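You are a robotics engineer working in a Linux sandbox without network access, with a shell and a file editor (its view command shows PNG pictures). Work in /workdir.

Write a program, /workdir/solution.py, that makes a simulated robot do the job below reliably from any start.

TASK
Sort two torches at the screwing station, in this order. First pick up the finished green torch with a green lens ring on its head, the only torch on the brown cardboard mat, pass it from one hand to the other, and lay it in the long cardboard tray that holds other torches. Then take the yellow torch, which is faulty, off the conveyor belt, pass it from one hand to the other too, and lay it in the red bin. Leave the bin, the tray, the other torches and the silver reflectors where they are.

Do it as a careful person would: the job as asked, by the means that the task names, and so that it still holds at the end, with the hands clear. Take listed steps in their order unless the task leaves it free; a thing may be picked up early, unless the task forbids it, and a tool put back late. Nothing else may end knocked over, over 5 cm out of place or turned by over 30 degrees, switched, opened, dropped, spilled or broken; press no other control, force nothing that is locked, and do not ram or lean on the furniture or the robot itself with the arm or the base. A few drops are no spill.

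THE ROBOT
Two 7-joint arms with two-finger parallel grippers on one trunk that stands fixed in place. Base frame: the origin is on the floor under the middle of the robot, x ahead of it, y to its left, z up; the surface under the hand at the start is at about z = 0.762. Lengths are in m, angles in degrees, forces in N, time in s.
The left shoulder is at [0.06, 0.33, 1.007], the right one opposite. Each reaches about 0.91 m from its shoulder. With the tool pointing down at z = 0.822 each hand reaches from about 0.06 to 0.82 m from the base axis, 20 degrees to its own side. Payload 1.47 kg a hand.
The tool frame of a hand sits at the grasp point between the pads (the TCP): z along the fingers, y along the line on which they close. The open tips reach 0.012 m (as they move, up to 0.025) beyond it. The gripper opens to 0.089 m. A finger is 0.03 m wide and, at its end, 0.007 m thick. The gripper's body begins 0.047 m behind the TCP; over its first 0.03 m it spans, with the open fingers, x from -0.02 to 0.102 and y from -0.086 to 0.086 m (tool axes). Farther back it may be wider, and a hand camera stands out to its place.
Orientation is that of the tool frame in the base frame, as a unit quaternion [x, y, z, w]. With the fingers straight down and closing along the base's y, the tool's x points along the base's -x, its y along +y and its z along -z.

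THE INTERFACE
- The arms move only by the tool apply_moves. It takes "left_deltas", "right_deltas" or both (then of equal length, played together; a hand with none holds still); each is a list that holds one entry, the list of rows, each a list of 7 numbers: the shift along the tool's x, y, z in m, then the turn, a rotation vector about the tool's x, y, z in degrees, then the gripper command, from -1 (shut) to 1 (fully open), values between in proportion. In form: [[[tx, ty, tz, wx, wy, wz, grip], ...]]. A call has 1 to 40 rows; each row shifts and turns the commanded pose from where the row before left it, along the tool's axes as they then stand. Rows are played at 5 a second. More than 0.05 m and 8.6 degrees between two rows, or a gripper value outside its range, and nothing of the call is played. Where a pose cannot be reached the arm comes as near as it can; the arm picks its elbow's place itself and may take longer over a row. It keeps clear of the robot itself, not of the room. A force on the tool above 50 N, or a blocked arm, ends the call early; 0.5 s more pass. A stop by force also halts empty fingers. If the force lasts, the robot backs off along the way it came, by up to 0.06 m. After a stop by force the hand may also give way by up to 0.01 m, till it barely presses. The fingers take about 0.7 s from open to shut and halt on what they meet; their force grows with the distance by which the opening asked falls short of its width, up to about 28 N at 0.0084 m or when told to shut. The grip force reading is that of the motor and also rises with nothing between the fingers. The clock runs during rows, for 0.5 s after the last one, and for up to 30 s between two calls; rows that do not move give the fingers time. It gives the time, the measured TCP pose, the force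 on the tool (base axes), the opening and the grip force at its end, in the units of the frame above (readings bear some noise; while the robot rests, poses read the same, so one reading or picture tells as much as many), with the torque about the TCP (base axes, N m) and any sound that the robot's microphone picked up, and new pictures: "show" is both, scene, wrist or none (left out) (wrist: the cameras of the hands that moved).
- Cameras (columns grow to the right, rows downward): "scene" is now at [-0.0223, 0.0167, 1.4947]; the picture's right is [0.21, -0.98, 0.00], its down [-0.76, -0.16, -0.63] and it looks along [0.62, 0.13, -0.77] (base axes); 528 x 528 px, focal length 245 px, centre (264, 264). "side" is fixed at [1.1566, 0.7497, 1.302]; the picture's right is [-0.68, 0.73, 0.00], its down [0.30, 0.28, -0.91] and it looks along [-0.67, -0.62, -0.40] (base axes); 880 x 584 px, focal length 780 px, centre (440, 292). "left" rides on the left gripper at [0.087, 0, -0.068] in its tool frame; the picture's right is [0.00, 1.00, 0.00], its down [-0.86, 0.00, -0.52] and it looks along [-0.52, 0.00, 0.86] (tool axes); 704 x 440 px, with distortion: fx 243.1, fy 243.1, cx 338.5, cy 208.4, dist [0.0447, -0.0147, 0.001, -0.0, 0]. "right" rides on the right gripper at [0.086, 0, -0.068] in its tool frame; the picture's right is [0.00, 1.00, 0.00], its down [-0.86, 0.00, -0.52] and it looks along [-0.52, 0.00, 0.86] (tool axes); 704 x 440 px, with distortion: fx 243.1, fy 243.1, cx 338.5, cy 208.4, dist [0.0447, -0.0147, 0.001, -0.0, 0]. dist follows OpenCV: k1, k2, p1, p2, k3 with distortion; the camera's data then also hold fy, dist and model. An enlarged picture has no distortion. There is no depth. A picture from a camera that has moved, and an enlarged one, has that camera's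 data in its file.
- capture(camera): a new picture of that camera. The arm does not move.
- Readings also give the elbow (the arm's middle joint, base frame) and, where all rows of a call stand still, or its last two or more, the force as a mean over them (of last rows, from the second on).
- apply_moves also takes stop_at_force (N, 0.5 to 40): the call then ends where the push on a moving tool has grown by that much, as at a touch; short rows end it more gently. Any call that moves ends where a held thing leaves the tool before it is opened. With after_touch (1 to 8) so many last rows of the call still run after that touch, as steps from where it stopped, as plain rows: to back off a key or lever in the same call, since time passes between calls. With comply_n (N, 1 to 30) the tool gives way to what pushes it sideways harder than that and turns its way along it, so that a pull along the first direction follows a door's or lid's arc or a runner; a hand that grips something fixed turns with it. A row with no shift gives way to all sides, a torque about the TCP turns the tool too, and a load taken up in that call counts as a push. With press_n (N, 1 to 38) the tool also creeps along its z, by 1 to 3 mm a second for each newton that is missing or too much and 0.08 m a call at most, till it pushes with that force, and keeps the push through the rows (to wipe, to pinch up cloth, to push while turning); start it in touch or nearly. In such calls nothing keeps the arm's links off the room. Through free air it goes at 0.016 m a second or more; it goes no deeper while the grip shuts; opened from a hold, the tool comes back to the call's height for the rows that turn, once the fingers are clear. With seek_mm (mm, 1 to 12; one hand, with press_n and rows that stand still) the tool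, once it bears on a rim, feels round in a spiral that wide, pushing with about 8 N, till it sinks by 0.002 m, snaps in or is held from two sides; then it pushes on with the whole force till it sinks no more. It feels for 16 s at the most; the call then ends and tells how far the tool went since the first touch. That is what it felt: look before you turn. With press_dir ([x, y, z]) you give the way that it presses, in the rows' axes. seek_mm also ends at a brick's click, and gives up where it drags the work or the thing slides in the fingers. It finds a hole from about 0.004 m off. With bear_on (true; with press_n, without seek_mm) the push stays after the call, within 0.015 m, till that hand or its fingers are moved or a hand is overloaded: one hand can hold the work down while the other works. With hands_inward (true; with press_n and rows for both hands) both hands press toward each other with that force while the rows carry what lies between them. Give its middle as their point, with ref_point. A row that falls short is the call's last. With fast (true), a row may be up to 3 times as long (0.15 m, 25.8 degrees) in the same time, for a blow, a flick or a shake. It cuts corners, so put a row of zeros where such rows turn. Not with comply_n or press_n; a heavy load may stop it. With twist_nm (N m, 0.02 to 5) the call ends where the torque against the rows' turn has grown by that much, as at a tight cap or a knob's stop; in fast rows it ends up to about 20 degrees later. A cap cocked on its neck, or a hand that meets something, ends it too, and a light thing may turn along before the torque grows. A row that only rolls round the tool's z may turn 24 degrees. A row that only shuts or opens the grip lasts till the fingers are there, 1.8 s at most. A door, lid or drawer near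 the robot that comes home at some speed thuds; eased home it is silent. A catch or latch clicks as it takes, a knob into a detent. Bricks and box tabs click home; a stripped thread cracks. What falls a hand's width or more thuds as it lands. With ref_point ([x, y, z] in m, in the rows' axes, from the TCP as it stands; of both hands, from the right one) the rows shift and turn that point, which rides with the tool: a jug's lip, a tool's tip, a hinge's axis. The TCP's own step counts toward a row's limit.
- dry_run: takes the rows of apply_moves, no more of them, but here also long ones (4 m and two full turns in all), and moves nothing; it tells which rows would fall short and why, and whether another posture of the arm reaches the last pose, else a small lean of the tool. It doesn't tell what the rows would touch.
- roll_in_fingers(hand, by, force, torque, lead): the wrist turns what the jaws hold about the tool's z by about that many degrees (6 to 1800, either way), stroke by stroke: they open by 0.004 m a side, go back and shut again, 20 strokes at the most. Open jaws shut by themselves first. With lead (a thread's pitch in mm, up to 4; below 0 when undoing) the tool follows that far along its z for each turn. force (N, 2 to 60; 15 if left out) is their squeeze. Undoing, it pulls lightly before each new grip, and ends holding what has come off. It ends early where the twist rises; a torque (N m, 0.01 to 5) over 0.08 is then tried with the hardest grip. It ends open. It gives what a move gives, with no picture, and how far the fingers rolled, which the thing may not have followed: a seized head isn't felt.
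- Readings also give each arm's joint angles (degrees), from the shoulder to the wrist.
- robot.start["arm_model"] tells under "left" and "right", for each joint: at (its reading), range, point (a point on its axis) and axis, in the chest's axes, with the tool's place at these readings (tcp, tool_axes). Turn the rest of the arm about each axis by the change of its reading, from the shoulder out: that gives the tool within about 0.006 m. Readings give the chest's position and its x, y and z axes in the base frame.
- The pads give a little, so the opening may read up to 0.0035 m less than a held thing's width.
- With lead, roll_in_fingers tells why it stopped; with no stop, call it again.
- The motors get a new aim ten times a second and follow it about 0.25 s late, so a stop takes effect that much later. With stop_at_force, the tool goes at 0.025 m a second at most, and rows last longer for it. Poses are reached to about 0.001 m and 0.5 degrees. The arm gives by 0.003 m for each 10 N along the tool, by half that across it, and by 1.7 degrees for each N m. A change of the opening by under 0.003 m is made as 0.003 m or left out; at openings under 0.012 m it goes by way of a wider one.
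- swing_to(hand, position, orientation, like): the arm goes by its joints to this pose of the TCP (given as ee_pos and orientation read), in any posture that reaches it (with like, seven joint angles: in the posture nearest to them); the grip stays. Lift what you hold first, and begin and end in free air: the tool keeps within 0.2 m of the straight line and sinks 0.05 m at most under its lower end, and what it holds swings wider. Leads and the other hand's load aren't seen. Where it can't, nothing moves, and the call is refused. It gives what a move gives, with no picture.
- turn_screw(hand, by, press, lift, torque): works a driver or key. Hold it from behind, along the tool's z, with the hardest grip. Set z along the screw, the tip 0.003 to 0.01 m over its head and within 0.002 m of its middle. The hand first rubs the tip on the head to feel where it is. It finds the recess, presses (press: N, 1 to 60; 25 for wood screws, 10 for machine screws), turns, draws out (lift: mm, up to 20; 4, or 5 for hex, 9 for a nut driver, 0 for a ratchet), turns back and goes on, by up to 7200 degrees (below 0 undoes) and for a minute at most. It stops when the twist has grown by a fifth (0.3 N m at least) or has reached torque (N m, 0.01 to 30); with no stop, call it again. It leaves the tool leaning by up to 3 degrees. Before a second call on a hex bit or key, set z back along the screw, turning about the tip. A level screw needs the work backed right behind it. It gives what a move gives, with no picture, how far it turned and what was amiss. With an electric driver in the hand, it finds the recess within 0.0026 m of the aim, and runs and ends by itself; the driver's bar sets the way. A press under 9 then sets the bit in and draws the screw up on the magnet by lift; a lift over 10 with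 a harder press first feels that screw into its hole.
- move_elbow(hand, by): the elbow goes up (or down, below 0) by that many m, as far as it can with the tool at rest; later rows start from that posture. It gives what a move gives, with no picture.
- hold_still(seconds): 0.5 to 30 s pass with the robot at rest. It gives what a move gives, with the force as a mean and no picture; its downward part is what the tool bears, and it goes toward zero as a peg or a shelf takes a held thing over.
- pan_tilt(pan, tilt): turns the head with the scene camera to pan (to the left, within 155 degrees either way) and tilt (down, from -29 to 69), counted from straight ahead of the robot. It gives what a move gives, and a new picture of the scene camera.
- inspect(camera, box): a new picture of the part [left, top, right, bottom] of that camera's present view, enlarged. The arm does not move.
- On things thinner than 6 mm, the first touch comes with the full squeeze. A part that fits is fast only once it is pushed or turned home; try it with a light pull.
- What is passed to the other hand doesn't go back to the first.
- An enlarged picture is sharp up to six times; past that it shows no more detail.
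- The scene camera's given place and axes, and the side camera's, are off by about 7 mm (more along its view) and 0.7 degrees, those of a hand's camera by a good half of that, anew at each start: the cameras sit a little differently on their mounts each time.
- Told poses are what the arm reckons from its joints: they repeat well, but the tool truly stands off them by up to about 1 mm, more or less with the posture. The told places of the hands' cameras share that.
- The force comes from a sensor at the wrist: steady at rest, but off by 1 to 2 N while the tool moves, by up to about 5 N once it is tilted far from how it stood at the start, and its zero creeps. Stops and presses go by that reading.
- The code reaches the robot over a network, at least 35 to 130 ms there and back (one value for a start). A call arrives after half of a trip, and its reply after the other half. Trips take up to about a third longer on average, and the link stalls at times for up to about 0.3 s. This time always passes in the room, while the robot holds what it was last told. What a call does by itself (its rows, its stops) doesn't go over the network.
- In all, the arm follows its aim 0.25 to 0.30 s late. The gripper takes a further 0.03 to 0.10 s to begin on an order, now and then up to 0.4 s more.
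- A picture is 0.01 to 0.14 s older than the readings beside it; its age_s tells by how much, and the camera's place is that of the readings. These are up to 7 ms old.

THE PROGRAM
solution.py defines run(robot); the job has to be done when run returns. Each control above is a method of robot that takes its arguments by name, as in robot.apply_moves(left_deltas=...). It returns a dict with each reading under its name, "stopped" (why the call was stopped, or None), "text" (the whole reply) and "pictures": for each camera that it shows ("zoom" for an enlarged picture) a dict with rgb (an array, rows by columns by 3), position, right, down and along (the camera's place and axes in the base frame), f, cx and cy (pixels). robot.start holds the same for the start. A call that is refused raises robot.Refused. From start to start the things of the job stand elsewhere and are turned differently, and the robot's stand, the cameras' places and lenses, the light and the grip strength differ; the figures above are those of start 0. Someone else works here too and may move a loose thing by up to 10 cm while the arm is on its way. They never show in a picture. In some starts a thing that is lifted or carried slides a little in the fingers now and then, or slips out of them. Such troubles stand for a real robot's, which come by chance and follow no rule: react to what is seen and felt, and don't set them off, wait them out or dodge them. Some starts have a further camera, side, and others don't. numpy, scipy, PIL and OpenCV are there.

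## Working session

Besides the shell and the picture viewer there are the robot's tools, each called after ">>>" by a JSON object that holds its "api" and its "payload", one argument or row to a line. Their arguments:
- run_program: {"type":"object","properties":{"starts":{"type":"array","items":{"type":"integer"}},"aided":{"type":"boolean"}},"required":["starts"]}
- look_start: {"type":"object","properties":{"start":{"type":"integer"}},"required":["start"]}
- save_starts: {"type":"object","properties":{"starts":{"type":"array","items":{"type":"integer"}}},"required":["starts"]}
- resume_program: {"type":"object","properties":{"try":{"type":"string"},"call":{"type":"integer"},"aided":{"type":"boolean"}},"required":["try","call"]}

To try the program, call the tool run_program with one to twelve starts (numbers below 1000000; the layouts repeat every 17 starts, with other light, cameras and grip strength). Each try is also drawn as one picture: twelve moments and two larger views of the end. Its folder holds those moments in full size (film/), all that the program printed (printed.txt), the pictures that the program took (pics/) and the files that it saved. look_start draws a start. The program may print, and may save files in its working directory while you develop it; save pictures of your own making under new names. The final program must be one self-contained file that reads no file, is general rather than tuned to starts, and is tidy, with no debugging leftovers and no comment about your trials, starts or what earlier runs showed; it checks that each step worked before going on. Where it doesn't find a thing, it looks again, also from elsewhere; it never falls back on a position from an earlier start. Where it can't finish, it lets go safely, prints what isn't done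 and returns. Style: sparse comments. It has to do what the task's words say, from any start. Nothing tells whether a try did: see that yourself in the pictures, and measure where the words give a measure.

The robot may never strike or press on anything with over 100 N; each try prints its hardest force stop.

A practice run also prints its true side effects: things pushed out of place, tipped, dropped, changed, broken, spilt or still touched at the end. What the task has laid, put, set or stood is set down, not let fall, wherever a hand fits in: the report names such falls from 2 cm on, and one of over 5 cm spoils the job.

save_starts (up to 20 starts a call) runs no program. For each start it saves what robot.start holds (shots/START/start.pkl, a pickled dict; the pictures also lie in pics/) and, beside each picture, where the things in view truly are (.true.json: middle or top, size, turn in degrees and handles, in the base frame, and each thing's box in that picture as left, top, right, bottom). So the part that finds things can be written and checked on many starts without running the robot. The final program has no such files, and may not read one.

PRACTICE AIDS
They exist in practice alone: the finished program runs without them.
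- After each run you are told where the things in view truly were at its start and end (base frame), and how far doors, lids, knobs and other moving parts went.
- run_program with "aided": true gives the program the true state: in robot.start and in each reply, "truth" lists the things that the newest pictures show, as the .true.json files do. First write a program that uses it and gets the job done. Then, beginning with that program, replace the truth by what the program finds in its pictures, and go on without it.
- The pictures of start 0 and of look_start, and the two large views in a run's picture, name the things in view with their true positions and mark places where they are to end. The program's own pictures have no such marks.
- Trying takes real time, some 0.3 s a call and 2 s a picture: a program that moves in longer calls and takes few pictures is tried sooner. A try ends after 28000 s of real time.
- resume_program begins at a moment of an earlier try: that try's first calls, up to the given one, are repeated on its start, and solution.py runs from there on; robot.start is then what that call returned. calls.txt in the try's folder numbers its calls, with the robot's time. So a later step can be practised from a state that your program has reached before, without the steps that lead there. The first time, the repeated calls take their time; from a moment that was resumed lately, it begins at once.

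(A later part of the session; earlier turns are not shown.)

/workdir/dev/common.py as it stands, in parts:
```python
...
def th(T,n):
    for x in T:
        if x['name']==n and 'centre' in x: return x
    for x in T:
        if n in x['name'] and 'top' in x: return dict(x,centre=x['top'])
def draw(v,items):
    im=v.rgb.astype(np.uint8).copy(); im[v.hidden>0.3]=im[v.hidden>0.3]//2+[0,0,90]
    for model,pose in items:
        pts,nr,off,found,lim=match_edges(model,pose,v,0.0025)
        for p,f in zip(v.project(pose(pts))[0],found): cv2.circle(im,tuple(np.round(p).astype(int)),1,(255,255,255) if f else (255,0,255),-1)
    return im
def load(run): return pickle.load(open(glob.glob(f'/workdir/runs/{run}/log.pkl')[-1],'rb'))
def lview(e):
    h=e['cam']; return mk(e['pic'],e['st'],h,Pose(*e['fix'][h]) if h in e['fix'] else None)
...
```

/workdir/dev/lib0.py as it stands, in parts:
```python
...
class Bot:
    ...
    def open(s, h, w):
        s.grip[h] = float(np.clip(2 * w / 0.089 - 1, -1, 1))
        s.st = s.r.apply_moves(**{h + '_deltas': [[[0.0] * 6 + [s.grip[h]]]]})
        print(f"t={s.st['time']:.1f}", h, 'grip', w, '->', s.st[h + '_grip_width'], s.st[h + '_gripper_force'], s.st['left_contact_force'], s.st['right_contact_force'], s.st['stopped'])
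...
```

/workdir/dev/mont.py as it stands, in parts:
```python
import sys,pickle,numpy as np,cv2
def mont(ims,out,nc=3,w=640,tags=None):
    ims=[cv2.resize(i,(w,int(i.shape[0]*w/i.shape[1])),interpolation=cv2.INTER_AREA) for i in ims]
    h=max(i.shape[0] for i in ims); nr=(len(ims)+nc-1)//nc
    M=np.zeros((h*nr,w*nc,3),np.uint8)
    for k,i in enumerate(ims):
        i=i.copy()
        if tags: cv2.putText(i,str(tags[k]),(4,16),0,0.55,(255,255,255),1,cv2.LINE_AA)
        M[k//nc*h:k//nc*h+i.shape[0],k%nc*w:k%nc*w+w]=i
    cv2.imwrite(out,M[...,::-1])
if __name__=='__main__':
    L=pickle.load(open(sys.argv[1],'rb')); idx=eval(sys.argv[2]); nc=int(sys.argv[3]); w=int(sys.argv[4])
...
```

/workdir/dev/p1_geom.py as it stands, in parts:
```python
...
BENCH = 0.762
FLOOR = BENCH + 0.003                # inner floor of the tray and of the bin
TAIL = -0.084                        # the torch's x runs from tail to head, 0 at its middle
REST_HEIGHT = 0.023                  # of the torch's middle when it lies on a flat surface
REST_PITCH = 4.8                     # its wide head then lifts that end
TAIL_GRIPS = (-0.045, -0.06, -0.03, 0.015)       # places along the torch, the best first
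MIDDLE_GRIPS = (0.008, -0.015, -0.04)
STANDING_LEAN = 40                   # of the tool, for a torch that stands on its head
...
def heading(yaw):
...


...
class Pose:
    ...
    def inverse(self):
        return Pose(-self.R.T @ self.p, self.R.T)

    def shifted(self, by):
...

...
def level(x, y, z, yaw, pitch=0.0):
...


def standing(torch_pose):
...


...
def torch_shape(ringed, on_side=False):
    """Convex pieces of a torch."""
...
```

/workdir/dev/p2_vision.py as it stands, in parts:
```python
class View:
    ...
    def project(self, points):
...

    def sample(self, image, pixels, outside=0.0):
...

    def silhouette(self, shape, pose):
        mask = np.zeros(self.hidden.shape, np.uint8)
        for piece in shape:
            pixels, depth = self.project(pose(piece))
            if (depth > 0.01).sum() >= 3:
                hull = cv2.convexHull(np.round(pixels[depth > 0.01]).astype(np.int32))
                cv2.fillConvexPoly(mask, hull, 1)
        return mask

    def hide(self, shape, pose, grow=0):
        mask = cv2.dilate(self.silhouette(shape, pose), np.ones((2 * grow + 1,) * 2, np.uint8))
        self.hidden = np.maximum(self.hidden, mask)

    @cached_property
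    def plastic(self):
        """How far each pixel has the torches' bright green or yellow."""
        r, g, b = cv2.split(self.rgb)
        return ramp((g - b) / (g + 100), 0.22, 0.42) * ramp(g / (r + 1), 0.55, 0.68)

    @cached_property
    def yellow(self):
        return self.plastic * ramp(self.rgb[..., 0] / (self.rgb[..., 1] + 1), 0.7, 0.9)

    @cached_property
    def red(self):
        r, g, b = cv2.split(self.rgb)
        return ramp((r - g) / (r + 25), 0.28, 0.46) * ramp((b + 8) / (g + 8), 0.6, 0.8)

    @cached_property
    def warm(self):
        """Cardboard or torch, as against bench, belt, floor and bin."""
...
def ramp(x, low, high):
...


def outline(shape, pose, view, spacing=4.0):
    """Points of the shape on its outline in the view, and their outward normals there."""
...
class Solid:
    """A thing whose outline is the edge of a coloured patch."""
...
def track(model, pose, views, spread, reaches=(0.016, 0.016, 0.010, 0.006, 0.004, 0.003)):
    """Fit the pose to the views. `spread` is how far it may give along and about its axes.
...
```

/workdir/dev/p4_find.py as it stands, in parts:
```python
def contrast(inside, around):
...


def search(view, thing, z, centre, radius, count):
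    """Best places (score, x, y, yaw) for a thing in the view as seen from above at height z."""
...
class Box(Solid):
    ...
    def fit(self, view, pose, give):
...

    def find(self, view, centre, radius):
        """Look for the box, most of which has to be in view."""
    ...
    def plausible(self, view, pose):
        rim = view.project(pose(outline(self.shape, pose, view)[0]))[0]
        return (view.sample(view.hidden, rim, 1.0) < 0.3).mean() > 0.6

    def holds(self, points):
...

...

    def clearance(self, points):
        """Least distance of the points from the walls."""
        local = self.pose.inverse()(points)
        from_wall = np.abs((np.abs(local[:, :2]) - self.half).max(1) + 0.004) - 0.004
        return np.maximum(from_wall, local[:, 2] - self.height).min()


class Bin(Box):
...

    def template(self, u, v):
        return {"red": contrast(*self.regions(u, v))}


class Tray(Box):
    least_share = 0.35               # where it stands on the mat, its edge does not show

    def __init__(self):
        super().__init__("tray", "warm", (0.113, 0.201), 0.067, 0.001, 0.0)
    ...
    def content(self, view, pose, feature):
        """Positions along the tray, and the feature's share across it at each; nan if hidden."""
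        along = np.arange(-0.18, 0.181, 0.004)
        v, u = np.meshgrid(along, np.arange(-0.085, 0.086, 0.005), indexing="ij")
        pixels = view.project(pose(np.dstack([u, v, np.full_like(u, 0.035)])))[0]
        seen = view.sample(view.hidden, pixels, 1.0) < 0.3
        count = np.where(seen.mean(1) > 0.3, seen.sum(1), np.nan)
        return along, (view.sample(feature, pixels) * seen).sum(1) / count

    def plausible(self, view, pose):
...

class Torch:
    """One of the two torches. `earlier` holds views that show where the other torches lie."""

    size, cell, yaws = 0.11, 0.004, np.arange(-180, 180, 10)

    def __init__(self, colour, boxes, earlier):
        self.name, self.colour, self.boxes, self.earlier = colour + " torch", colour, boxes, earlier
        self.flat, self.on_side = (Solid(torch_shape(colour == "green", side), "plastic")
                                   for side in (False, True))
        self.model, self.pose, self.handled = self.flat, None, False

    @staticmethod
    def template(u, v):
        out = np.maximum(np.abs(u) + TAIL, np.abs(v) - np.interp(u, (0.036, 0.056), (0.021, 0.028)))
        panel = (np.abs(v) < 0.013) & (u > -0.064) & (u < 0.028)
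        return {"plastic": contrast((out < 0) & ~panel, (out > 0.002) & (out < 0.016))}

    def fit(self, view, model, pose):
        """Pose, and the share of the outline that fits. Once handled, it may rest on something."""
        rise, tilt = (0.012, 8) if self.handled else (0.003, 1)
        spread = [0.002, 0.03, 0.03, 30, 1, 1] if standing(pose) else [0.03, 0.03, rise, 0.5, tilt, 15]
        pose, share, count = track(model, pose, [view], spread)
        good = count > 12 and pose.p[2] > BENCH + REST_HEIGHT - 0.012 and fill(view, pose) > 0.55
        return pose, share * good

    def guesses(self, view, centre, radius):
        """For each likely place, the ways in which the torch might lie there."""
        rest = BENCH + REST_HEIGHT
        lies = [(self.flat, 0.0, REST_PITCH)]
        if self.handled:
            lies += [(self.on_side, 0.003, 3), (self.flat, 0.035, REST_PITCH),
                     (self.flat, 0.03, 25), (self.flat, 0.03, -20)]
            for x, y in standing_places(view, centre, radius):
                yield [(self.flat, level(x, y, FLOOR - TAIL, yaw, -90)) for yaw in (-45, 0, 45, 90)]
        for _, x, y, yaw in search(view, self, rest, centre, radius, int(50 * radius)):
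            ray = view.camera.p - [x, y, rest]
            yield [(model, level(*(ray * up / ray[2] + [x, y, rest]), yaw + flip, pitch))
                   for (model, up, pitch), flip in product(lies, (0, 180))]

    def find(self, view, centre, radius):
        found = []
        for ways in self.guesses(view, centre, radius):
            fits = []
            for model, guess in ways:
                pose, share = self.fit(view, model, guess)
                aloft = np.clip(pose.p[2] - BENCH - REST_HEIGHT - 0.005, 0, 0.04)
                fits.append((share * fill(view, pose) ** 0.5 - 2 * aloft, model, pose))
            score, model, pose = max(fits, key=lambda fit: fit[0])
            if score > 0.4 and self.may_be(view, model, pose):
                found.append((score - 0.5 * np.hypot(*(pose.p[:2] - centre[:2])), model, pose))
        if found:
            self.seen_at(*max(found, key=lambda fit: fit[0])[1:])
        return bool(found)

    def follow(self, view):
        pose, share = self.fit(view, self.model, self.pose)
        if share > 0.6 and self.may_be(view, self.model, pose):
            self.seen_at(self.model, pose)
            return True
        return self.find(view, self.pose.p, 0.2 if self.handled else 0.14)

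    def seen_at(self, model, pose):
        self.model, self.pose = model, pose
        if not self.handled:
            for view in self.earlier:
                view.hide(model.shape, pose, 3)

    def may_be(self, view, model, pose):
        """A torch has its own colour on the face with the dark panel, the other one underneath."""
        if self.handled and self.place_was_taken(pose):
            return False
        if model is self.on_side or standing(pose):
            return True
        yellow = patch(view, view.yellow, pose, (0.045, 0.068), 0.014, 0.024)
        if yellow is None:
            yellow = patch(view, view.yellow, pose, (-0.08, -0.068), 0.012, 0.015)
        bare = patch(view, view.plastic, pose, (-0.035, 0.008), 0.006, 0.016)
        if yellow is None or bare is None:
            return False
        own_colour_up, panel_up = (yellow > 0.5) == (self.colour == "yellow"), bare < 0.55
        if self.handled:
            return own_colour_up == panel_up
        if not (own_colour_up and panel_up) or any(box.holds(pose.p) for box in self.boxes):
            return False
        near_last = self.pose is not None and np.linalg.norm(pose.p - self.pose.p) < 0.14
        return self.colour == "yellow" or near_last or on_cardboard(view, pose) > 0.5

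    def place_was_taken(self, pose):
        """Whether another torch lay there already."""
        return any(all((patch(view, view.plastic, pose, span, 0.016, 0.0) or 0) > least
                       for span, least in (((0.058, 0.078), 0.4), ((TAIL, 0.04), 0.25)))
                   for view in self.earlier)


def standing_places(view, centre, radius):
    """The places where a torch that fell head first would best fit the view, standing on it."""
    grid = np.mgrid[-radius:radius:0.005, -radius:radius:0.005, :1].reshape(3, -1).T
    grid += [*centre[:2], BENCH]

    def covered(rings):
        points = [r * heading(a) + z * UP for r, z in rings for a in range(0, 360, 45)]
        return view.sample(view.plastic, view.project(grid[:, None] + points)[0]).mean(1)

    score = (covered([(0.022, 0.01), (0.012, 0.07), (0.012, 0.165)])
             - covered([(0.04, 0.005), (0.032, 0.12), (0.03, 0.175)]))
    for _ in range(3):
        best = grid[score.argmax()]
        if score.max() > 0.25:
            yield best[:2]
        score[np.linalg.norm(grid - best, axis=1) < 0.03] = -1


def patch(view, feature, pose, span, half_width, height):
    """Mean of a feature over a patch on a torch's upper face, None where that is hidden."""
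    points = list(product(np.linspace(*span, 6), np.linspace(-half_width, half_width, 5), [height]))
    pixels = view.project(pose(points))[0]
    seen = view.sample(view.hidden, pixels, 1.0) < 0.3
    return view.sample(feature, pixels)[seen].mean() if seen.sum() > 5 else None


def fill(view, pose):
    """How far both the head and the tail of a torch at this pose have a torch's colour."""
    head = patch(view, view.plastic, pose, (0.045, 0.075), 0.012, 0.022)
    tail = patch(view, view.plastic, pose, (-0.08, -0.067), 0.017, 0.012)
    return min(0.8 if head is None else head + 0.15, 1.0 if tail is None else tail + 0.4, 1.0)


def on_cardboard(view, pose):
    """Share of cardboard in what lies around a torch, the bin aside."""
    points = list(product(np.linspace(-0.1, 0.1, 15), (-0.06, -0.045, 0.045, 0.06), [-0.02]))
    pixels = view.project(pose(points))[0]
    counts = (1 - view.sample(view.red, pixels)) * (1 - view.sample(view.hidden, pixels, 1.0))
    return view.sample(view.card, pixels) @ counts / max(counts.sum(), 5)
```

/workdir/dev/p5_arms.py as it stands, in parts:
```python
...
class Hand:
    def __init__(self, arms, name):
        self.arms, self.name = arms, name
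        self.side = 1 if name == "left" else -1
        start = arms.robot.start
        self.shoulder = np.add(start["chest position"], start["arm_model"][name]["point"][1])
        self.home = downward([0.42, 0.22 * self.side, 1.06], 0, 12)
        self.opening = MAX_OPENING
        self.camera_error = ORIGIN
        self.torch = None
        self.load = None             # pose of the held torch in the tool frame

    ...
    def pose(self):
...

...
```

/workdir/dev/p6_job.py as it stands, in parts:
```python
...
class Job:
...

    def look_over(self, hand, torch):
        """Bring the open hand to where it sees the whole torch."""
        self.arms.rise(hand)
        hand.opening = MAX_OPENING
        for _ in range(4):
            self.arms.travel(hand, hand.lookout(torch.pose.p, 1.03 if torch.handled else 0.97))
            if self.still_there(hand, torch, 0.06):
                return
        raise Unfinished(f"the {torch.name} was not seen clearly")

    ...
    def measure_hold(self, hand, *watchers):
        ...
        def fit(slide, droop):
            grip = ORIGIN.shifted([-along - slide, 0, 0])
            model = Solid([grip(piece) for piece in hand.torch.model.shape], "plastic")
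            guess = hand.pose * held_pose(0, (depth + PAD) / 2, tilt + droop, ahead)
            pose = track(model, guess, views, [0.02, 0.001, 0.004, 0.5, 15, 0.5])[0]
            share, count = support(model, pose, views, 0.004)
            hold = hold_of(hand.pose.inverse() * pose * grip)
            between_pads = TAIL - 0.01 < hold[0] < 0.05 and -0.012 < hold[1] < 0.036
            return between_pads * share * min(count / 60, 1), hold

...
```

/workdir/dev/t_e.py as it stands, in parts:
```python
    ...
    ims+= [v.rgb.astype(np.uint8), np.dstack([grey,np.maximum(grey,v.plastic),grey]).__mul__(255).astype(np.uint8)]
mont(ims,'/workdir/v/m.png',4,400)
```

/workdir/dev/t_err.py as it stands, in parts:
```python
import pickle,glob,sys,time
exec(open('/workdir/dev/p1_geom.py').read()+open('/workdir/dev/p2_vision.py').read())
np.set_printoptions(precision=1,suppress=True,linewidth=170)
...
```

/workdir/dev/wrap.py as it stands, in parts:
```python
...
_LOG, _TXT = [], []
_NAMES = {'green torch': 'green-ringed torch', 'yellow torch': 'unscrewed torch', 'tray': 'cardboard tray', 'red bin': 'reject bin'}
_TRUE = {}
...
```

```bash
cd /workdir/dev; cat > t_f.py <<'E'
from common import *
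# replay the search for a handled torch on all high views of the given runs
NAME={'green':'green-ringed torch','yellow':'unscrewed torch'}
bad=[]; rng=np.random.default_rng(int(os.environ.get('SEED',0))); n=0
for run in sys.argv[1:]:
    L=load(run); seen=set(); out=[]
    for i,e in enumerate(L):
        if not any(k in e['tag'] for k in ('look_over','recover')) or e['cam']=='scene': continue
        colour='green' if e['poses']['yellow torch'] is None else 'yellow'
        t=th(e['truth'] or [],NAME[colour]); first=[x['poses'][colour+' torch'] for x in L if x['poses'][colour+' torch']]
        if not t or np.linalg.norm(first[0][0][:2]-t['centre'][:2])<0.012: continue
        key=(colour,tuple(np.round(t['centre'],2)),tuple(np.round(e['pic']['position'],1)))
        if key in seen: continue
        seen.add(key)
        earlier=[lview(x) for x in L if (x['tag'].endswith('survey') or x is L[0] or x is L[1]) and x['cam']!='scene']
        T=Torch(colour,[],earlier); G=Torch('green',[],earlier)
        for X in (G,T):
            for p in [x['poses'][X.name] for x in L if x['poses'][X.name]][:3]: X.seen_at(X.flat,Pose(*p))
        T.handled=True; c=np.array(t['centre']); a=rng.uniform(0,360); c0=c+0.1*heading(a); T.pose=level(*c0,0); v=lview(e); t0=time.time()
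        r=T.find(v,c0,float(os.environ.get('R',0.25))); n+=1
        err=np.linalg.norm(T.pose.p-c)
        out.append(f"{i}{colour[0]}:"+(f"{err*1000:.0f}" if r else 'no'))
        if not r or err>0.015:
            im=draw(v,[(T.model,T.pose)] if r else []); cv2.putText(im,f"{run} {i} {colour} {out[-1]}",(5,22),0,0.7,(255,255,0),2); bad.append(im)
    print(run,' '.join(out),flush=True)
print(n,'views',len(bad),'bad')
if bad: mont(bad[:16],'/workdir/v/m.png',4,400)
E
time python3 t_f.py 009_start0 009_start2 009_start3 009_start5 009_start6 010_start5 011_start2 011_start3 011_start5
```

```text
009_start0 11g:5 22g:3 38y:2
009_start2 11g:7
009_start3 8g:4 13g:2 15g:97 16g:no 33g:1 35y:1 40y:202 42y:15 44y:3 62y:2
009_start5 8g:2 15g:5 22g:2 31y:0 32y:3
009_start6 19g:2 28y:3 39y:1 46y:1Traceback (most recent call last):
  File "/workdir/dev/t_f.py", line 6, in <module>
    L=load(run); seen=set(); out=[]
  File "/workdir/dev/common.py", line 22, in load
    def load(run): return pickle.load(open(glob.glob(f'/workdir/runs/{run}/log.pkl')[-1],'rb'))
                                           ~~~~~~~~~~~~~~~~~~~~~~~~~~~~~~~~~~~~~~~~~^^^^
IndexError: list index out of range

real	0m30.289s
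user	0m29.168s
sys	0m0.680s
```

View /workdir/v/m.png

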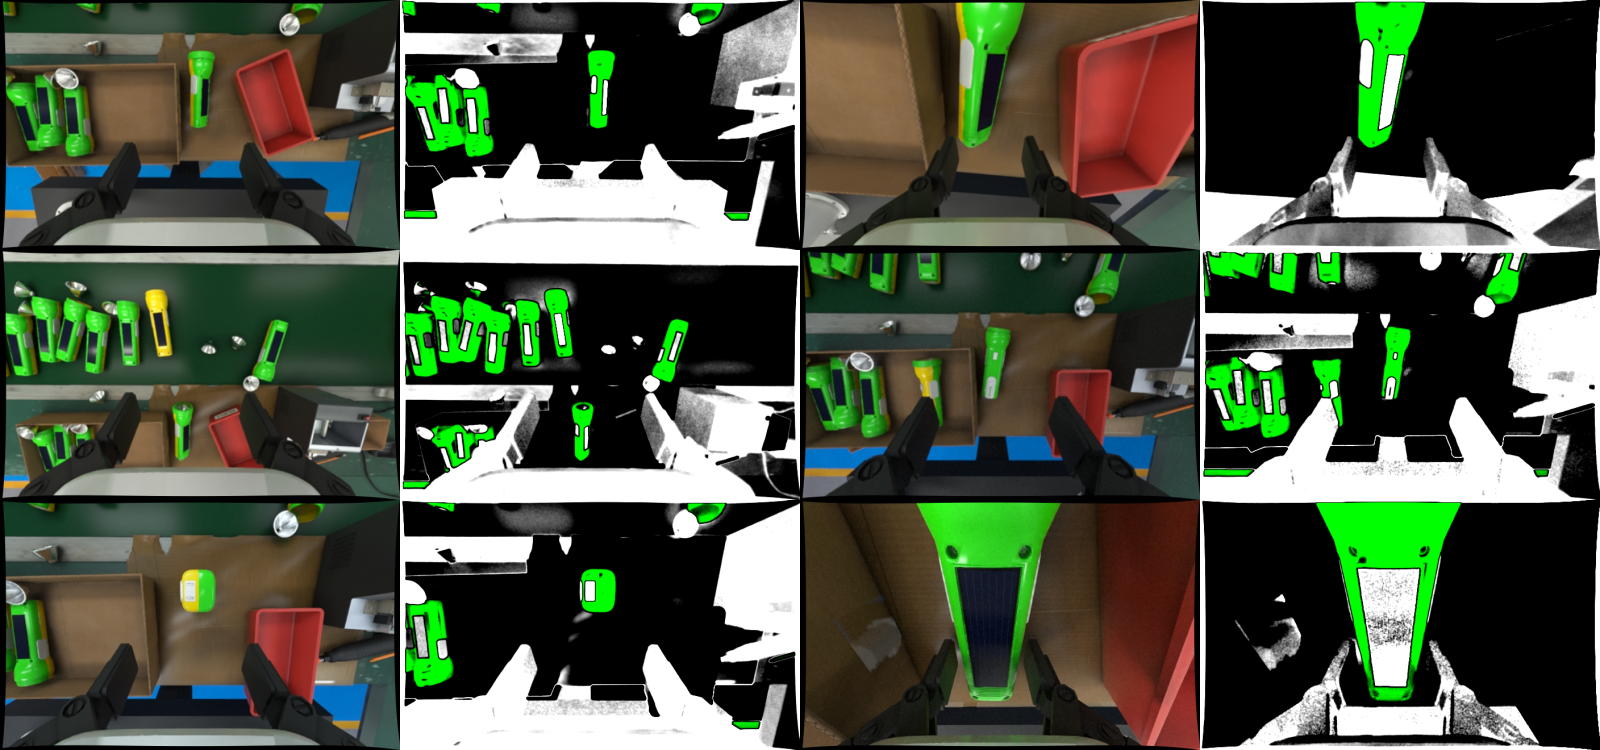

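```bash
cd /workdir/dev; python3 - <<'E'
import re
s=open('p2_vision.py').read()
s=s.replace('''    @cached_property
    def yellow(self):''','''    @cached_property
    def casing(self):
        """Plastic, with the dark panels and grey switches in it filled in."""
        r, g, b = cv2.split(self.rgb)
        grey = 1 - ramp((np.maximum(r, g) - b) / (np.maximum(r, g) + 25), 0.1, 0.22)
        enclosed = cv2.morphologyEx(self.plastic, cv2.MORPH_CLOSE, np.ones((35, 35)))
        return np.maximum(self.plastic, np.minimum(enclosed, cv2.dilate(grey, np.ones((3, 3)))))

    @cached_property
    def yellow(self):''')
open('p2_vision.py','w').write(s)
s=open('p4_find.py').read()
s=s.replace('''    @staticmethod
    def template(u, v):
        out = np.maximum(np.abs(u) + TAIL, np.abs(v) - np.interp(u, (0.036, 0.056), (0.021, 0.028)))
        panel = (np.abs(v) < 0.013) & (u > -0.064) & (u < 0.028)
        return {"plastic": contrast((out < 0) & ~panel, (out > 0.002) & (out < 0.016))}
''','''    def template(self, u, v):
        out = np.maximum(np.abs(u) + TAIL, np.abs(v) - np.interp(u, (0.036, 0.056), (0.021, 0.028)))
        inside, around = out < 0, (out > 0.002) & (out < 0.016)
        if self.handled:
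            return {"casing": contrast(inside, around)}
        panel = (np.abs(v) < 0.013) & (u > -0.064) & (u < 0.028)
        return {"plastic": contrast(inside & ~panel, around)}
''')
old=s[s.index('    def may_be(self'):s.index('def standing_places')]
new='''    def may_be(self, view, model, pose):
        """A torch has its own colour on the face with the dark panel, the other one underneath."""
        if self.handled and self.place_was_taken(view, pose):
            return False
        if standing(pose):
            return True
        yellow = patch(view, view.yellow, pose, (0.045, 0.068), 0.018, 0.02)
        if yellow is None:
            yellow = patch(view, view.yellow, pose, (-0.08, -0.068), 0.012, 0.015)
        bare = patch(view, view.plastic, pose, (-0.035, 0.008), 0.006, 0.016)
        if yellow is None or bare is None:
            return False
        own_colour, panel_up = yellow if self.colour == "yellow" else 1 - yellow, bare < 0.55
        if self.handled:
            return own_colour > 0.25 if panel_up else own_colour < 0.85
        if own_colour < 0.5 or not panel_up or any(box.holds(pose.p) for box in self.boxes):
            return False
        near_last = self.pose is not None and np.linalg.norm(pose.p - self.pose.p) < 0.14
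        return self.colour == "yellow" or near_last or on_cardboard(view, pose) > 0.5

    def place_was_taken(self, view, pose):
        """Whether another torch lay there already."""
        ray = view.camera.p - pose.p
        pose = pose.shifted(ray * (BENCH + REST_HEIGHT - pose.p[2]) / ray[2])
        for earlier in self.earlier:
            shares = [patch(earlier, earlier.casing, pose, (at, at + 0.05), 0.012, 0.0)
                      for at in (-0.075, -0.025, 0.025)]
            if min((share for share in shares if share is not None), default=0) > 0.5:
                return True
        return False


'''
s=s.replace(old,new)
s=s.replace('''            if score > 0.4 and self.may_be(view, model, pose):''','''            if score > 0.4 and in_view(view, pose) and self.may_be(view, model, pose):''')
s=s.replace('''def fill(view, pose):''','''def in_view(view, pose):
    pixels = view.project(pose(np.linspace([TAIL, 0, 0], [-TAIL, 0, 0], 10)))[0]
    return (view.sample(view.hidden, pixels, 1.0) < 0.3).mean() > 0.55


def fill(view, pose):''')
open('p4_find.py','w').write(s)
E
time python3 t_f.py 009_start0 009_start2 009_start3 009_start5 009_start6 011_start2 011_start3 011_start5
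```

```text
009_start0 11g:3 22g:3 38y:2
009_start2 11g:7
009_start3 8g:4 13g:2 15g:173 16g:no 33g:1 35y:2 40y:202 42y:123 44y:3 62y:2
009_start5 8g:2 15g:3 22g:2 31y:3 32y:3
009_start6 19g:2 28y:3 39y:2 46y:1
011_start2 13g:5 15g:9 17g:no 18g:no 19g:85 20g:no 33g:170 36y:3 39y:3 40y:3 42y:3
011_start3 10g:4 15g:1 19g:5 30g:2 33y:1 38y:4 39y:5 50y:2
011_start5 10g:1 17g:5 19g:3 26g:3 36y:167 37y:3 39y:3 51y:4 55y:3 62y:4
52 views 10 bad
real	1m2.293s
user	1m2.089s
sys	0m0.903s
```

View /workdir/v/m.png

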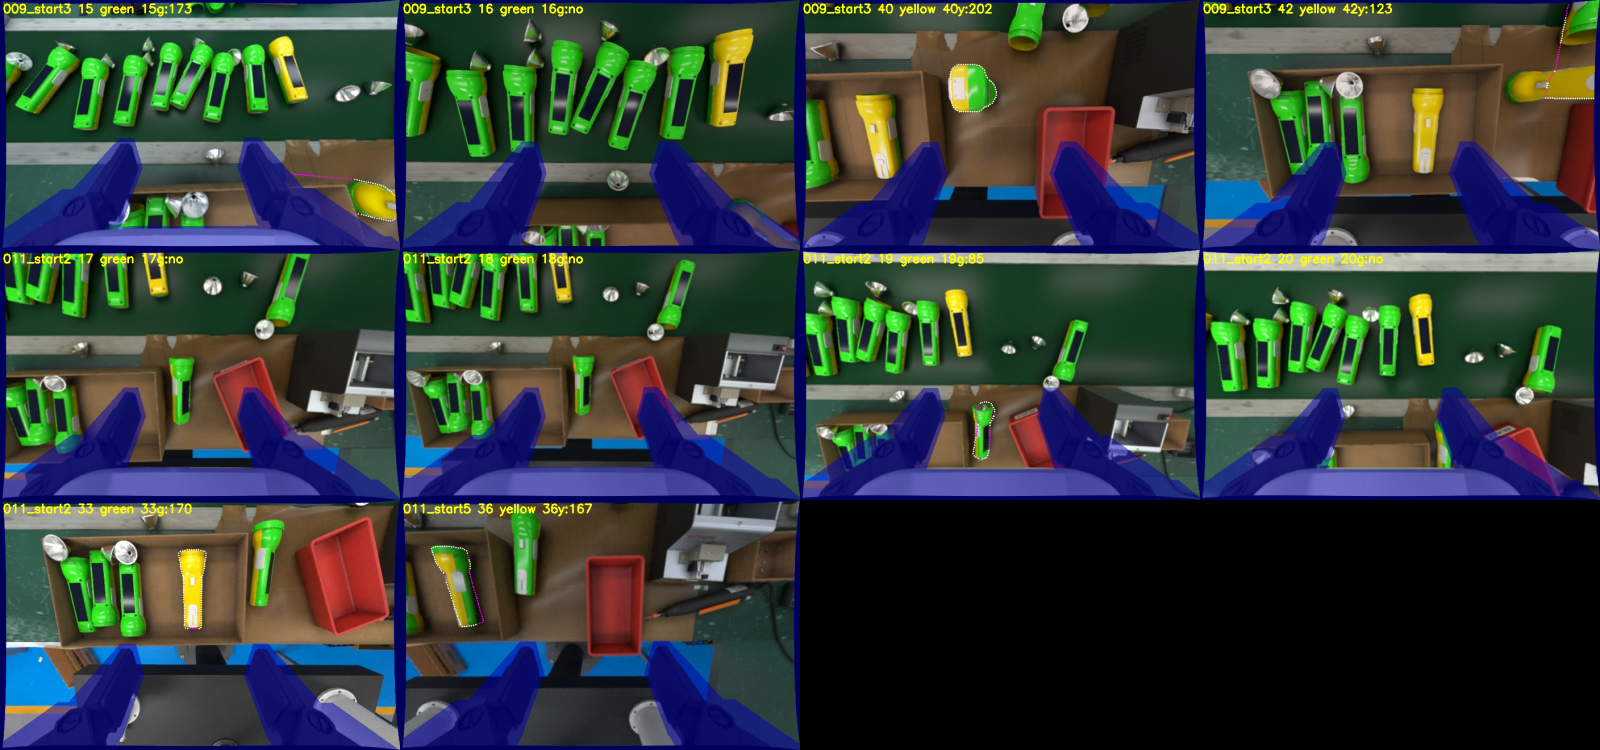

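```bash
cd /workdir/dev; python3 - <<'E'
s=open('p4_find.py').read()
s=s.replace('''        bare = patch(view, view.plastic, pose, (-0.035, 0.008), 0.006, 0.016)
        if yellow is None or bare is None:
            return False
        own_colour, panel_up = yellow if self.colour == "yellow" else 1 - yellow, bare < 0.55
        if self.handled:
            return own_colour > 0.25 if panel_up else own_colour < 0.85
        if own_colour < 0.5 or not panel_up or any(box.holds(pose.p) for box in self.boxes):
            return False
''','''        across = 0.016 if self.handled else 0.006
        bare = patch(view, view.plastic, pose, (-0.04, -0.005), across, 0.015)
        if yellow is None or bare is None:
            return False
        own_colour = yellow if self.colour == "yellow" else 1 - yellow
        if self.handled:
            return not (own_colour < 0.25 and bare < 0.55 or own_colour > 0.9 and bare > 0.85)
        if own_colour < 0.5 or bare > 0.55 or any(box.holds(pose.p) for box in self.boxes):
            return False
''')
s=s.replace('def may_be(self, view, model, pose)','def may_be(self, view, pose)').replace('self.may_be(view, model, pose)','self.may_be(view, pose)').replace('self.may_be(view, self.model, pose)','self.may_be(view, pose)')
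open('p4_find.py','w').write(s)
E
time python3 t_f.py 011_start2 ; cat > t_g.py <<'E'
from common import *
L=load('011_start2')
for i in (15,16,17,18):
    v=lview(L[i]); T=Torch('green',[],[]); T.handled=True
    for col in ('plastic','casing'):
      for m in (T.flat,T.on_side):
        m.colour=col
        p,s=T.fit(v,m,level(0.457,-0.053,0.787,2,3))
        print(i,col,np.round(p.p*1000),round(p.yaw),round(s,2),round(fill(v,p),2),T.may_be(v,p),[round(float(x),2) for x in (patch(v,v.yellow,p,(0.045,0.068),0.018,0.02) or -1,patch(v,v.plastic,p,(-0.04,-0.005),0.016,0.015))])
    print([np.round(x,2).tolist() for x in search(v,T,0.785,np.array([0.45,-0.05]),0.2,3)])
E
python3 t_g.py
```

```text
011_start2 13g:5 15g:5 17g:16 18g:6 19g:11 20g:285 33g:3 36y:3 39y:3 40y:3 42y:3
11 views 2 bad
15 plastic [455. -50. 791.] -2 0.72 1.0 True [0.06, 0.6]
15 plastic [456. -45. 788.] -6 0.62 1.0 True [0.13, 0.66]
15 casing [455. -49. 791.] -2 0.81 1.0 True [0.08, 0.6]
15 casing [456. -44. 788.] -6 0.72 1.0 True [0.14, 0.63]
[[0.77, 0.47, -0.05, 0.0], [0.67, 0.44, -0.05, 0.0], [0.59, 0.49, -0.05, 0.0]]
16 plastic [457. -53. 796.] -1 0.76 1.0 True [0.17, 0.6]
16 plastic [448. -46. 779.] -7 0.51 1.0 True [0.13, 0.61]
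16 casing [457. -53. 795.] -1 0.8 1.0 True [0.16, 0.6]
16 casing [451. -60. 784.] 5 0.52 0.99 True [0.07, 0.36]
[[0.74, 0.44, -0.05, 0.0], [0.57, 0.47, -0.05, 0.0], [0.57, 0.41, -0.05, 0.0]]
17 plastic [455. -50. 794.] -2 0.71 1.0 True [0.11, 0.6]
17 plastic [455. -47. 791.] -5 0.63 1.0 True [0.14, 0.64]
17 casing [455. -50. 795.] -2 0.84 1.0 True [0.12, 0.6]
17 casing [455. -46. 791.] -5 0.72 1.0 True [0.15, 0.64]
[[0.76, 0.46, -0.05, 0.0], [0.64, 0.43, -0.05, 0.0], [0.57, 0.49, -0.05, 0.0]]
18 plastic [454. -49. 792.] -2 0.74 1.0 True [0.11, 0.6]
18 plastic [454. -46. 789.] -4 0.66 1.0 True [0.15, 0.66]
18 casing [454. -49. 792.] -2 0.84 1.0 True [0.12, 0.6]
18 casing [454. -45. 789.] -4 0.73 1.0 True [0.17, 0.65]
[[0.77, 0.46, -0.05, 0.0], [0.64, 0.43, -0.05, 0.0], [0.58, 0.49, -0.05, 0.0]]
real	0m12.780s
user	0m13.001s
sys	0m0.209s
```

```bash
cd /workdir/dev; cat > t_h.py <<'E'
from common import *
ims=[]
for run in ('011_start2','011_start3'):
    L=load(run)
    for i,x in enumerate(L[:10]):
        print(run,i,x['cam'],x['tag'])
        if x['tag'].endswith('survey') or (x['cam']!='scene' and i<2):
            v=lview(x); ims.append(draw(v,[]))
mont(ims,'/workdir/v/m.png',5,330)
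E
python3 t_h.py
```

```text
011_start2 0 left run/run/survey
011_start2 1 right run/run/survey
011_start2 2 left run/run/survey/prepare
011_start2 3 right run/run/survey/prepare
011_start2 4 left run/run/survey/prepare
011_start2 5 right run/run/survey/prepare
011_start2 6 scene <module>/run/run/survey
011_start2 7 left run/run/survey
011_start2 8 right run/run/survey
011_start2 9 scene run/run/sort/locate
011_start3 0 left run/run/survey
011_start3 1 right run/run/survey
011_start3 2 left run/run/survey/prepare
011_start3 3 right run/run/survey/prepare
011_start3 4 left run/run/survey/prepare
011_start3 5 right run/run/survey/prepare
011_start3 6 scene <module>/run/run/survey
011_start3 7 left run/run/survey
011_start3 8 right run/run/survey
011_start3 9 scene run/run/sort/locate
```

View /workdir/v/m.png

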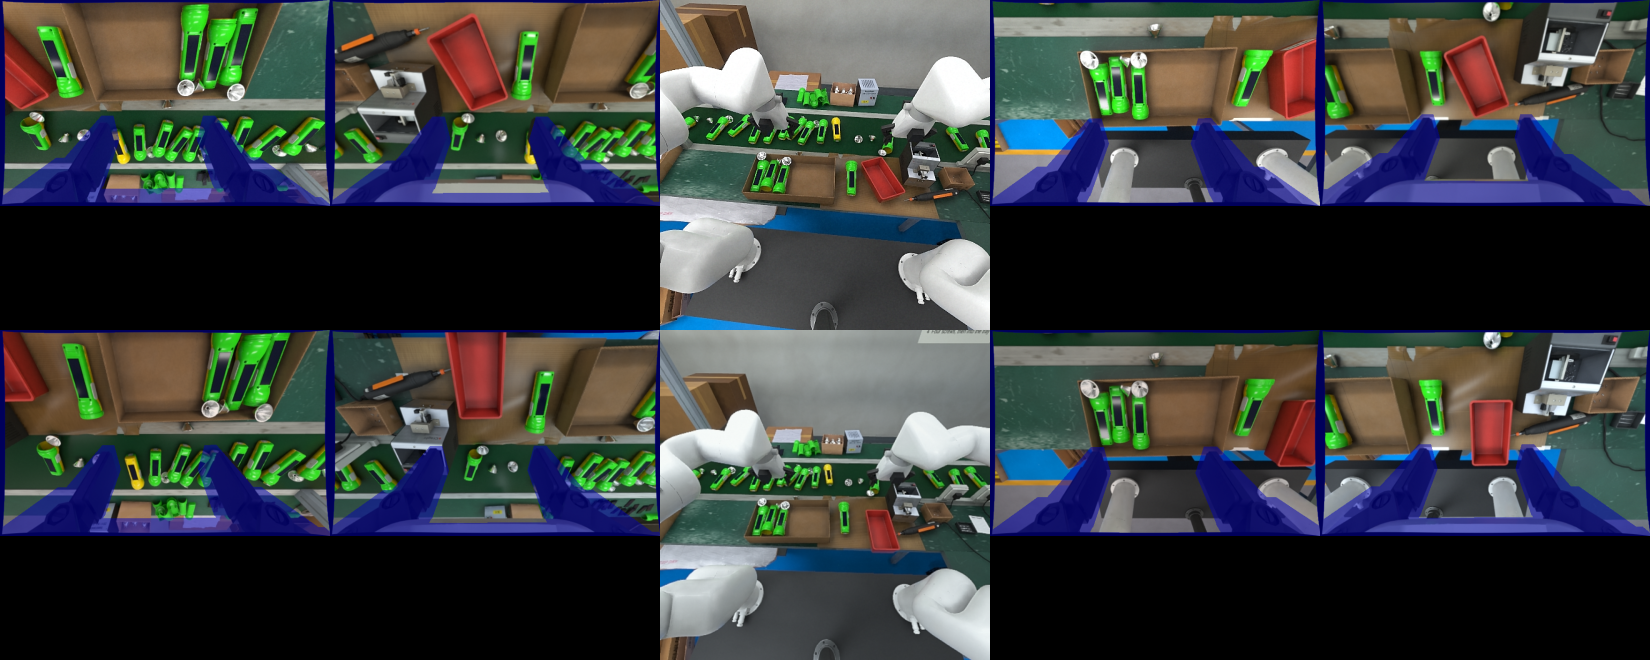

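```bash
cd /workdir/dev; cat > t_h.py <<'E'
from common import *
L=load('011_start2'); ims=[]
earlier=[lview(x) for x in L[:9] if (x['tag'].endswith('survey')) and x['cam']!='scene']
T=Torch('green',[],earlier); T.handled=True
v=lview(L[20]); r=T.find(v,np.array([0.55,-0.05,0.785]),0.25); print(r,T.pose.p.round(3).tolist(),T.pose.yaw)
ims.append(draw(v,[(T.model,T.pose)]))
for pose in (T.pose,level(0.749,0.097,0.783,-2,4.8)):
  for e in earlier:
    print([patch(e,e.casing,pose,(at,at+0.05),0.012,0.0) for at in (-0.075,-0.025,0.025)])
ims.append(draw(earlier[0],[(T.flat,T.pose),(T.flat,level(0.749,0.097,0.783,-2,4.8))]))
ims.append((np.dstack([earlier[0].casing]*3)*255).astype(np.uint8))
mont(ims,'/workdir/v/m.png',2,704)
E
python3 t_h.py
```

```text
True [0.695, 0.092, 0.849] 105.78584303310265
[np.float32(0.09929084), np.float32(0.6515609), np.float32(0.9633695)]
[None, None, None]
[None, None, None]
[None, None, None]
[np.float32(0.9863621), np.float32(0.9865785), np.float32(0.9861211)]
[np.float32(0.9882491), None, None]
[None, None, None]
[None, None, None]
```

View /workdir/v/m.png

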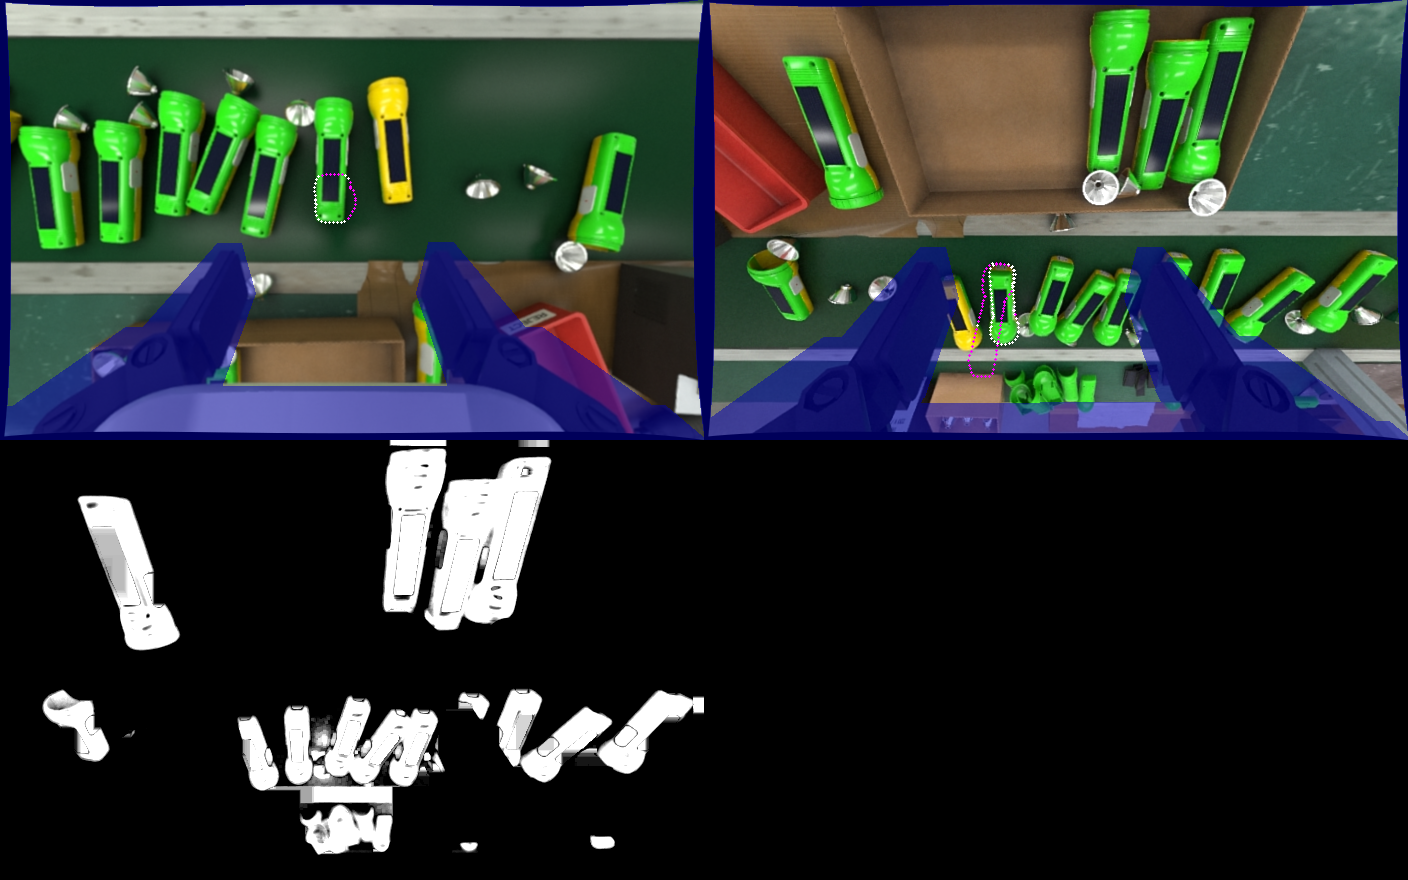

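```bash
cd /workdir/dev; python3 - <<'E'
s=open('p4_find.py').read()
old=s[s.index('class Torch:'):]
new='''class Torch:
    """One of the two torches. `earlier` holds views that show where the other torches lie."""

    size, cell, yaws = 0.11, 0.004, np.arange(-180, 180, 10)

    def __init__(self, colour, boxes, earlier):
        self.name, self.colour, self.boxes, self.earlier = colour + " torch", colour, boxes, earlier
        self.flat, self.on_side = (torch_shape(colour == "green", side) for side in (False, True))
        self.shape, self.pose, self.handled = self.flat, None, False

    def template(self, u, v):
        out = np.maximum(np.abs(u) + TAIL, np.abs(v) - np.interp(u, (0.036, 0.056), (0.021, 0.028)))
        inside, around = out < 0, (out > 0.002) & (out < 0.016)
        if self.handled:
            return {"casing": contrast(inside, around)}
        panel = (np.abs(v) < 0.013) & (u > -0.064) & (u < 0.028)
        return {"plastic": contrast(inside & ~panel, around)}

    def fit(self, view, shape, pose):
        """Pose, and the share of the outline that fits. Once handled, it may lie any way up."""
        colour, rise, tilt = ("casing", 0.012, 8) if self.handled else ("plastic", 0.003, 1)
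        spread = [0.03, 0.03, rise, 0.5, tilt, 15]
        if standing(pose):
            spread = [0.002, 0.03, 0.03, 30, 1, 1]
        pose, share, count = track(Solid(shape, colour), pose, [view], spread)
        good = count > 12 and pose.p[2] > LYING - 0.012 and fill(view, pose) > 0.55
        return pose, share * good

    def guesses(self, view, centre, radius):
        """For each likely place, the ways in which the torch might lie there."""
        lies = [(self.flat, 0.0, REST_PITCH)]
        if self.handled:
            lies += [(self.on_side, 0.003, 3), (self.flat, 0.035, REST_PITCH),
                     (self.flat, 0.03, 25), (self.flat, 0.03, -20)]
            for x, y in standing_places(view, centre, radius):
                yield [(self.flat, level(x, y, FLOOR - TAIL, yaw, -90)) for yaw in (-45, 0, 45, 90)]
        for _, x, y, yaw in search(view, self, LYING, centre, radius, int(50 * radius)):
            yield [(shape, level(*view.at_height([x, y, LYING], LYING + up), yaw + flip, pitch))
                   for (shape, up, pitch), flip in product(lies, (0, 180))]

    def find(self, view, centre, radius):
        found = []
        for ways in self.guesses(view, centre, radius):
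            fits = []
            for shape, guess in ways:
                pose, share = self.fit(view, shape, guess)
                aloft = np.clip(pose.p[2] - LYING - 0.005, 0, 0.06)
                fits.append((share * fill(view, pose) ** 0.5 - 3 * aloft, shape, pose))
            score, shape, pose = max(fits, key=lambda fit: fit[0])
            in_view = view.shows(pose(face((TAIL, -TAIL), 0, 0))).mean() > 0.55
            if score > 0.4 and in_view and self.may_be(view, pose):
                found.append((score - 0.5 * np.hypot(*(pose.p[:2] - centre[:2])), shape, pose))
        if found:
            self.seen_at(*max(found, key=lambda fit: fit[0])[1:])
        return bool(found)

    def follow(self, view, least_share=0.6):
        pose, share = self.fit(view, self.shape, self.pose)
        found = share > least_share and self.may_be(view, pose)
        if found:
            self.seen_at(self.shape, pose)
        return found

    def seen_at(self, shape, pose):
        self.shape, self.pose = shape, pose
        if not self.handled:
            for view in self.earlier:
                view.hide(shape, pose, 3)

    def may_be(self, view, pose):
        """A torch has its own colour on the face with the dark panel, the other one underneath."""
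        if self.handled and self.place_was_taken(view, pose):
            return False
        if standing(pose):
            return True
        yellow = view.mean("yellow", pose(face((0.045, 0.068), 0.018, 0.02)))
        if yellow is None:
            yellow = view.mean("yellow", pose(face((-0.08, -0.068), 0.012, 0.015)))
        across = 0.016 if self.handled else 0.006
        bare = view.mean("plastic", pose(face((-0.04, -0.005), across, 0.015)))
        if yellow is None or bare is None:
            return False
        own_colour = yellow if self.colour == "yellow" else 1 - yellow
        if self.handled:
            return not (own_colour < 0.25 and bare < 0.55 or own_colour > 0.9 and bare > 0.85)
        if own_colour < 0.5 or bare > 0.55 or any(box.holds(pose.p) for box in self.boxes):
            return False
        near_last = self.pose is not None and np.linalg.norm(pose.p - self.pose.p) < 0.14
        return self.colour == "yellow" or near_last or on_cardboard(view, pose) > 0.5

    def place_was_taken(self, view, pose):
        """Whether what the view shows at this pose is another torch, which lay there already."""
        points = view.at_height(pose(face((-0.07, 0.07), 0.01, 0.0)), LYING)
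        return any(earlier.mean("casing", points, 0.0) > 0.7 for earlier in self.earlier)


''' + old[old.index('def standing_places'):old.index('def patch(')] + '''def face(span, half_width, height):
    """Points on a part of a torch's upper face."""
    return list(product(np.linspace(*span, 7), np.linspace(-half_width, half_width, 5), [height]))


def fill(view, pose):
    """How far both the head and the tail of a torch at this pose have a torch's colour."""
    head = view.mean("plastic", pose(face((0.045, 0.075), 0.012, 0.022)), 0.65)
    tail = view.mean("plastic", pose(face((-0.08, -0.067), 0.017, 0.012)), 0.6)
    return min(head + 0.15, tail + 0.4, 1.0)


''' + old[old.index('def on_cardboard'):]
s=s.replace(old,new)
s=s.replace('''        rim = view.project(pose(outline(self.shape, pose, view)[0]))[0]
        return (view.sample(view.hidden, rim, 1.0) < 0.3).mean() > 0.6
''','''        return view.shows(pose(outline(self.shape, pose, view)[0])).mean() > 0.6
''')
s=s.replace('''        """Least distance of the points from the walls."""
        local = self.pose.inverse()(points)
        from_wall = np.abs((np.abs(local[:, :2]) - self.half).max(1) + 0.004) - 0.004
        return np.maximum(from_wall, local[:, 2] - self.height).min()
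''','''        """How far the points keep clear of the walls, on the side where `home` is."""
        local = self.pose.inverse()(points)
        outside = (np.abs(local[:, :2]) - self.half).max(1)
        from_wall = -outside - 0.008 if self.holds(home) else outside
        return np.maximum(from_wall, local[:, 2] - self.height).min()
''').replace('def clearance(self, points):','def clearance(self, points, home):')
s=s.replace('''        pixels = view.project(pose(np.dstack([u, v, np.full_like(u, 0.035)])))[0]
        seen = view.sample(view.hidden, pixels, 1.0) < 0.3
        count = np.where(seen.mean(1) > 0.3, seen.sum(1), np.nan)
        return along, (view.sample(feature, pixels) * seen).sum(1) / count
''','''        points = pose(np.dstack([u, v, np.full_like(u, 0.035)]))
        seen = view.shows(points)
        count = np.where(seen.mean(1) > 0.3, seen.sum(1), np.nan)
        return along, (view.sample(feature, view.project(points)[0]) * seen).sum(1) / count
''')
open('p4_find.py','w').write(s)

s=open('p2_vision.py').read()
s=s.replace('''    def silhouette(self, shape, pose):
        mask''','''    def at_height(self, points, z):
        """Where the lines of sight through the points reach this height."""
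        rays = np.subtract(points, self.camera.p)
        return self.camera.p + rays * (z - self.camera.p[2]) / rays[..., 2:]

    def shows(self, points):
        return self.sample(self.hidden, self.project(points)[0], 1.0) < 0.3

    def mean(self, colour, points, if_hidden=None):
        seen = self.shows(points)
        if seen.mean() < 0.2:
            return if_hidden
        return self.sample(getattr(self, colour), self.project(points)[0])[seen].mean()

    def hide(self, shape, pose, grow=0):
        mask''')
s=s.replace('''        return mask

    def hide(self, shape, pose, grow=0):
        mask = cv2.dilate(self.silhouette(shape, pose), np.ones((2 * grow + 1,) * 2, np.uint8))
        self.hidden = np.maximum(self.hidden, mask)
''','''        self.hidden = np.maximum(self.hidden, cv2.dilate(mask, np.ones((2 * grow + 1,) * 2)))
''')
open('p2_vision.py','w').write(s)

s=open('p1_geom.py').read()
s=s.replace('''REST_PITCH = 4.8                     # its wide head then lifts that end
''','''REST_PITCH = 4.8                     # its wide head then lifts that end
LYING = BENCH + REST_HEIGHT
''')
open('p1_geom.py','w').write(s)
for n in ('p5_arms','p6_job'):
    s=open(n+'.py').read()
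    s=s.replace('torch.model.shape','torch.shape').replace('BENCH + REST_HEIGHT','LYING')
    open(n+'.py','w').write(s)
E
grep -n "model\|silhouette" p5_arms.py p6_job.py p4_find.py wrap.py faults.py t_f.py t_hold.py
```

```text
p5_arms.py:14:        self.shoulder = np.add(start["chest position"], start["arm_model"][name]["point"][1])
p6_job.py:146:        pose, share = torch.fit(arms.look(hand), torch.model, torch.pose)
p6_job.py:155:        torch.model = torch.on_side if hand.width < 0.038 else torch.flat
p6_job.py:186:            model = Solid([grip(piece) for piece in hand.torch.shape], "plastic")
p6_job.py:188:            pose = track(model, guess, views, [0.02, 0.001, 0.004, 0.5, 15, 0.5])[0]
p6_job.py:189:            share, count = support(model, pose, views, 0.004)
p6_job.py:200:        before = support(hand.torch.model, hand.pose * hand.load, views, 0.004)[0]
p6_job.py:271:        hand.torch.seen_at(hand.torch.model, hand.pose * hand.load)
wrap.py:53:        _spy(_c, _m, lambda r, s, v, *a, m=_m: _say('   ', m, s.name, r, _err(s.name, s.pose), s.pose and "share %.2f %d" % support(getattr(s, 'model', s), s.pose, [v], 0.004), loud=(not r) or (m == 'find' and len(a) and a[1] < 0.5)))
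t_f.py:24:            im=draw(v,[(T.model,T.pose)] if r else []); cv2.putText(im,f"{run} {i} {colour} {out[-1]}",(5,22),0,0.7,(255,255,0),2); bad.append(im)
```

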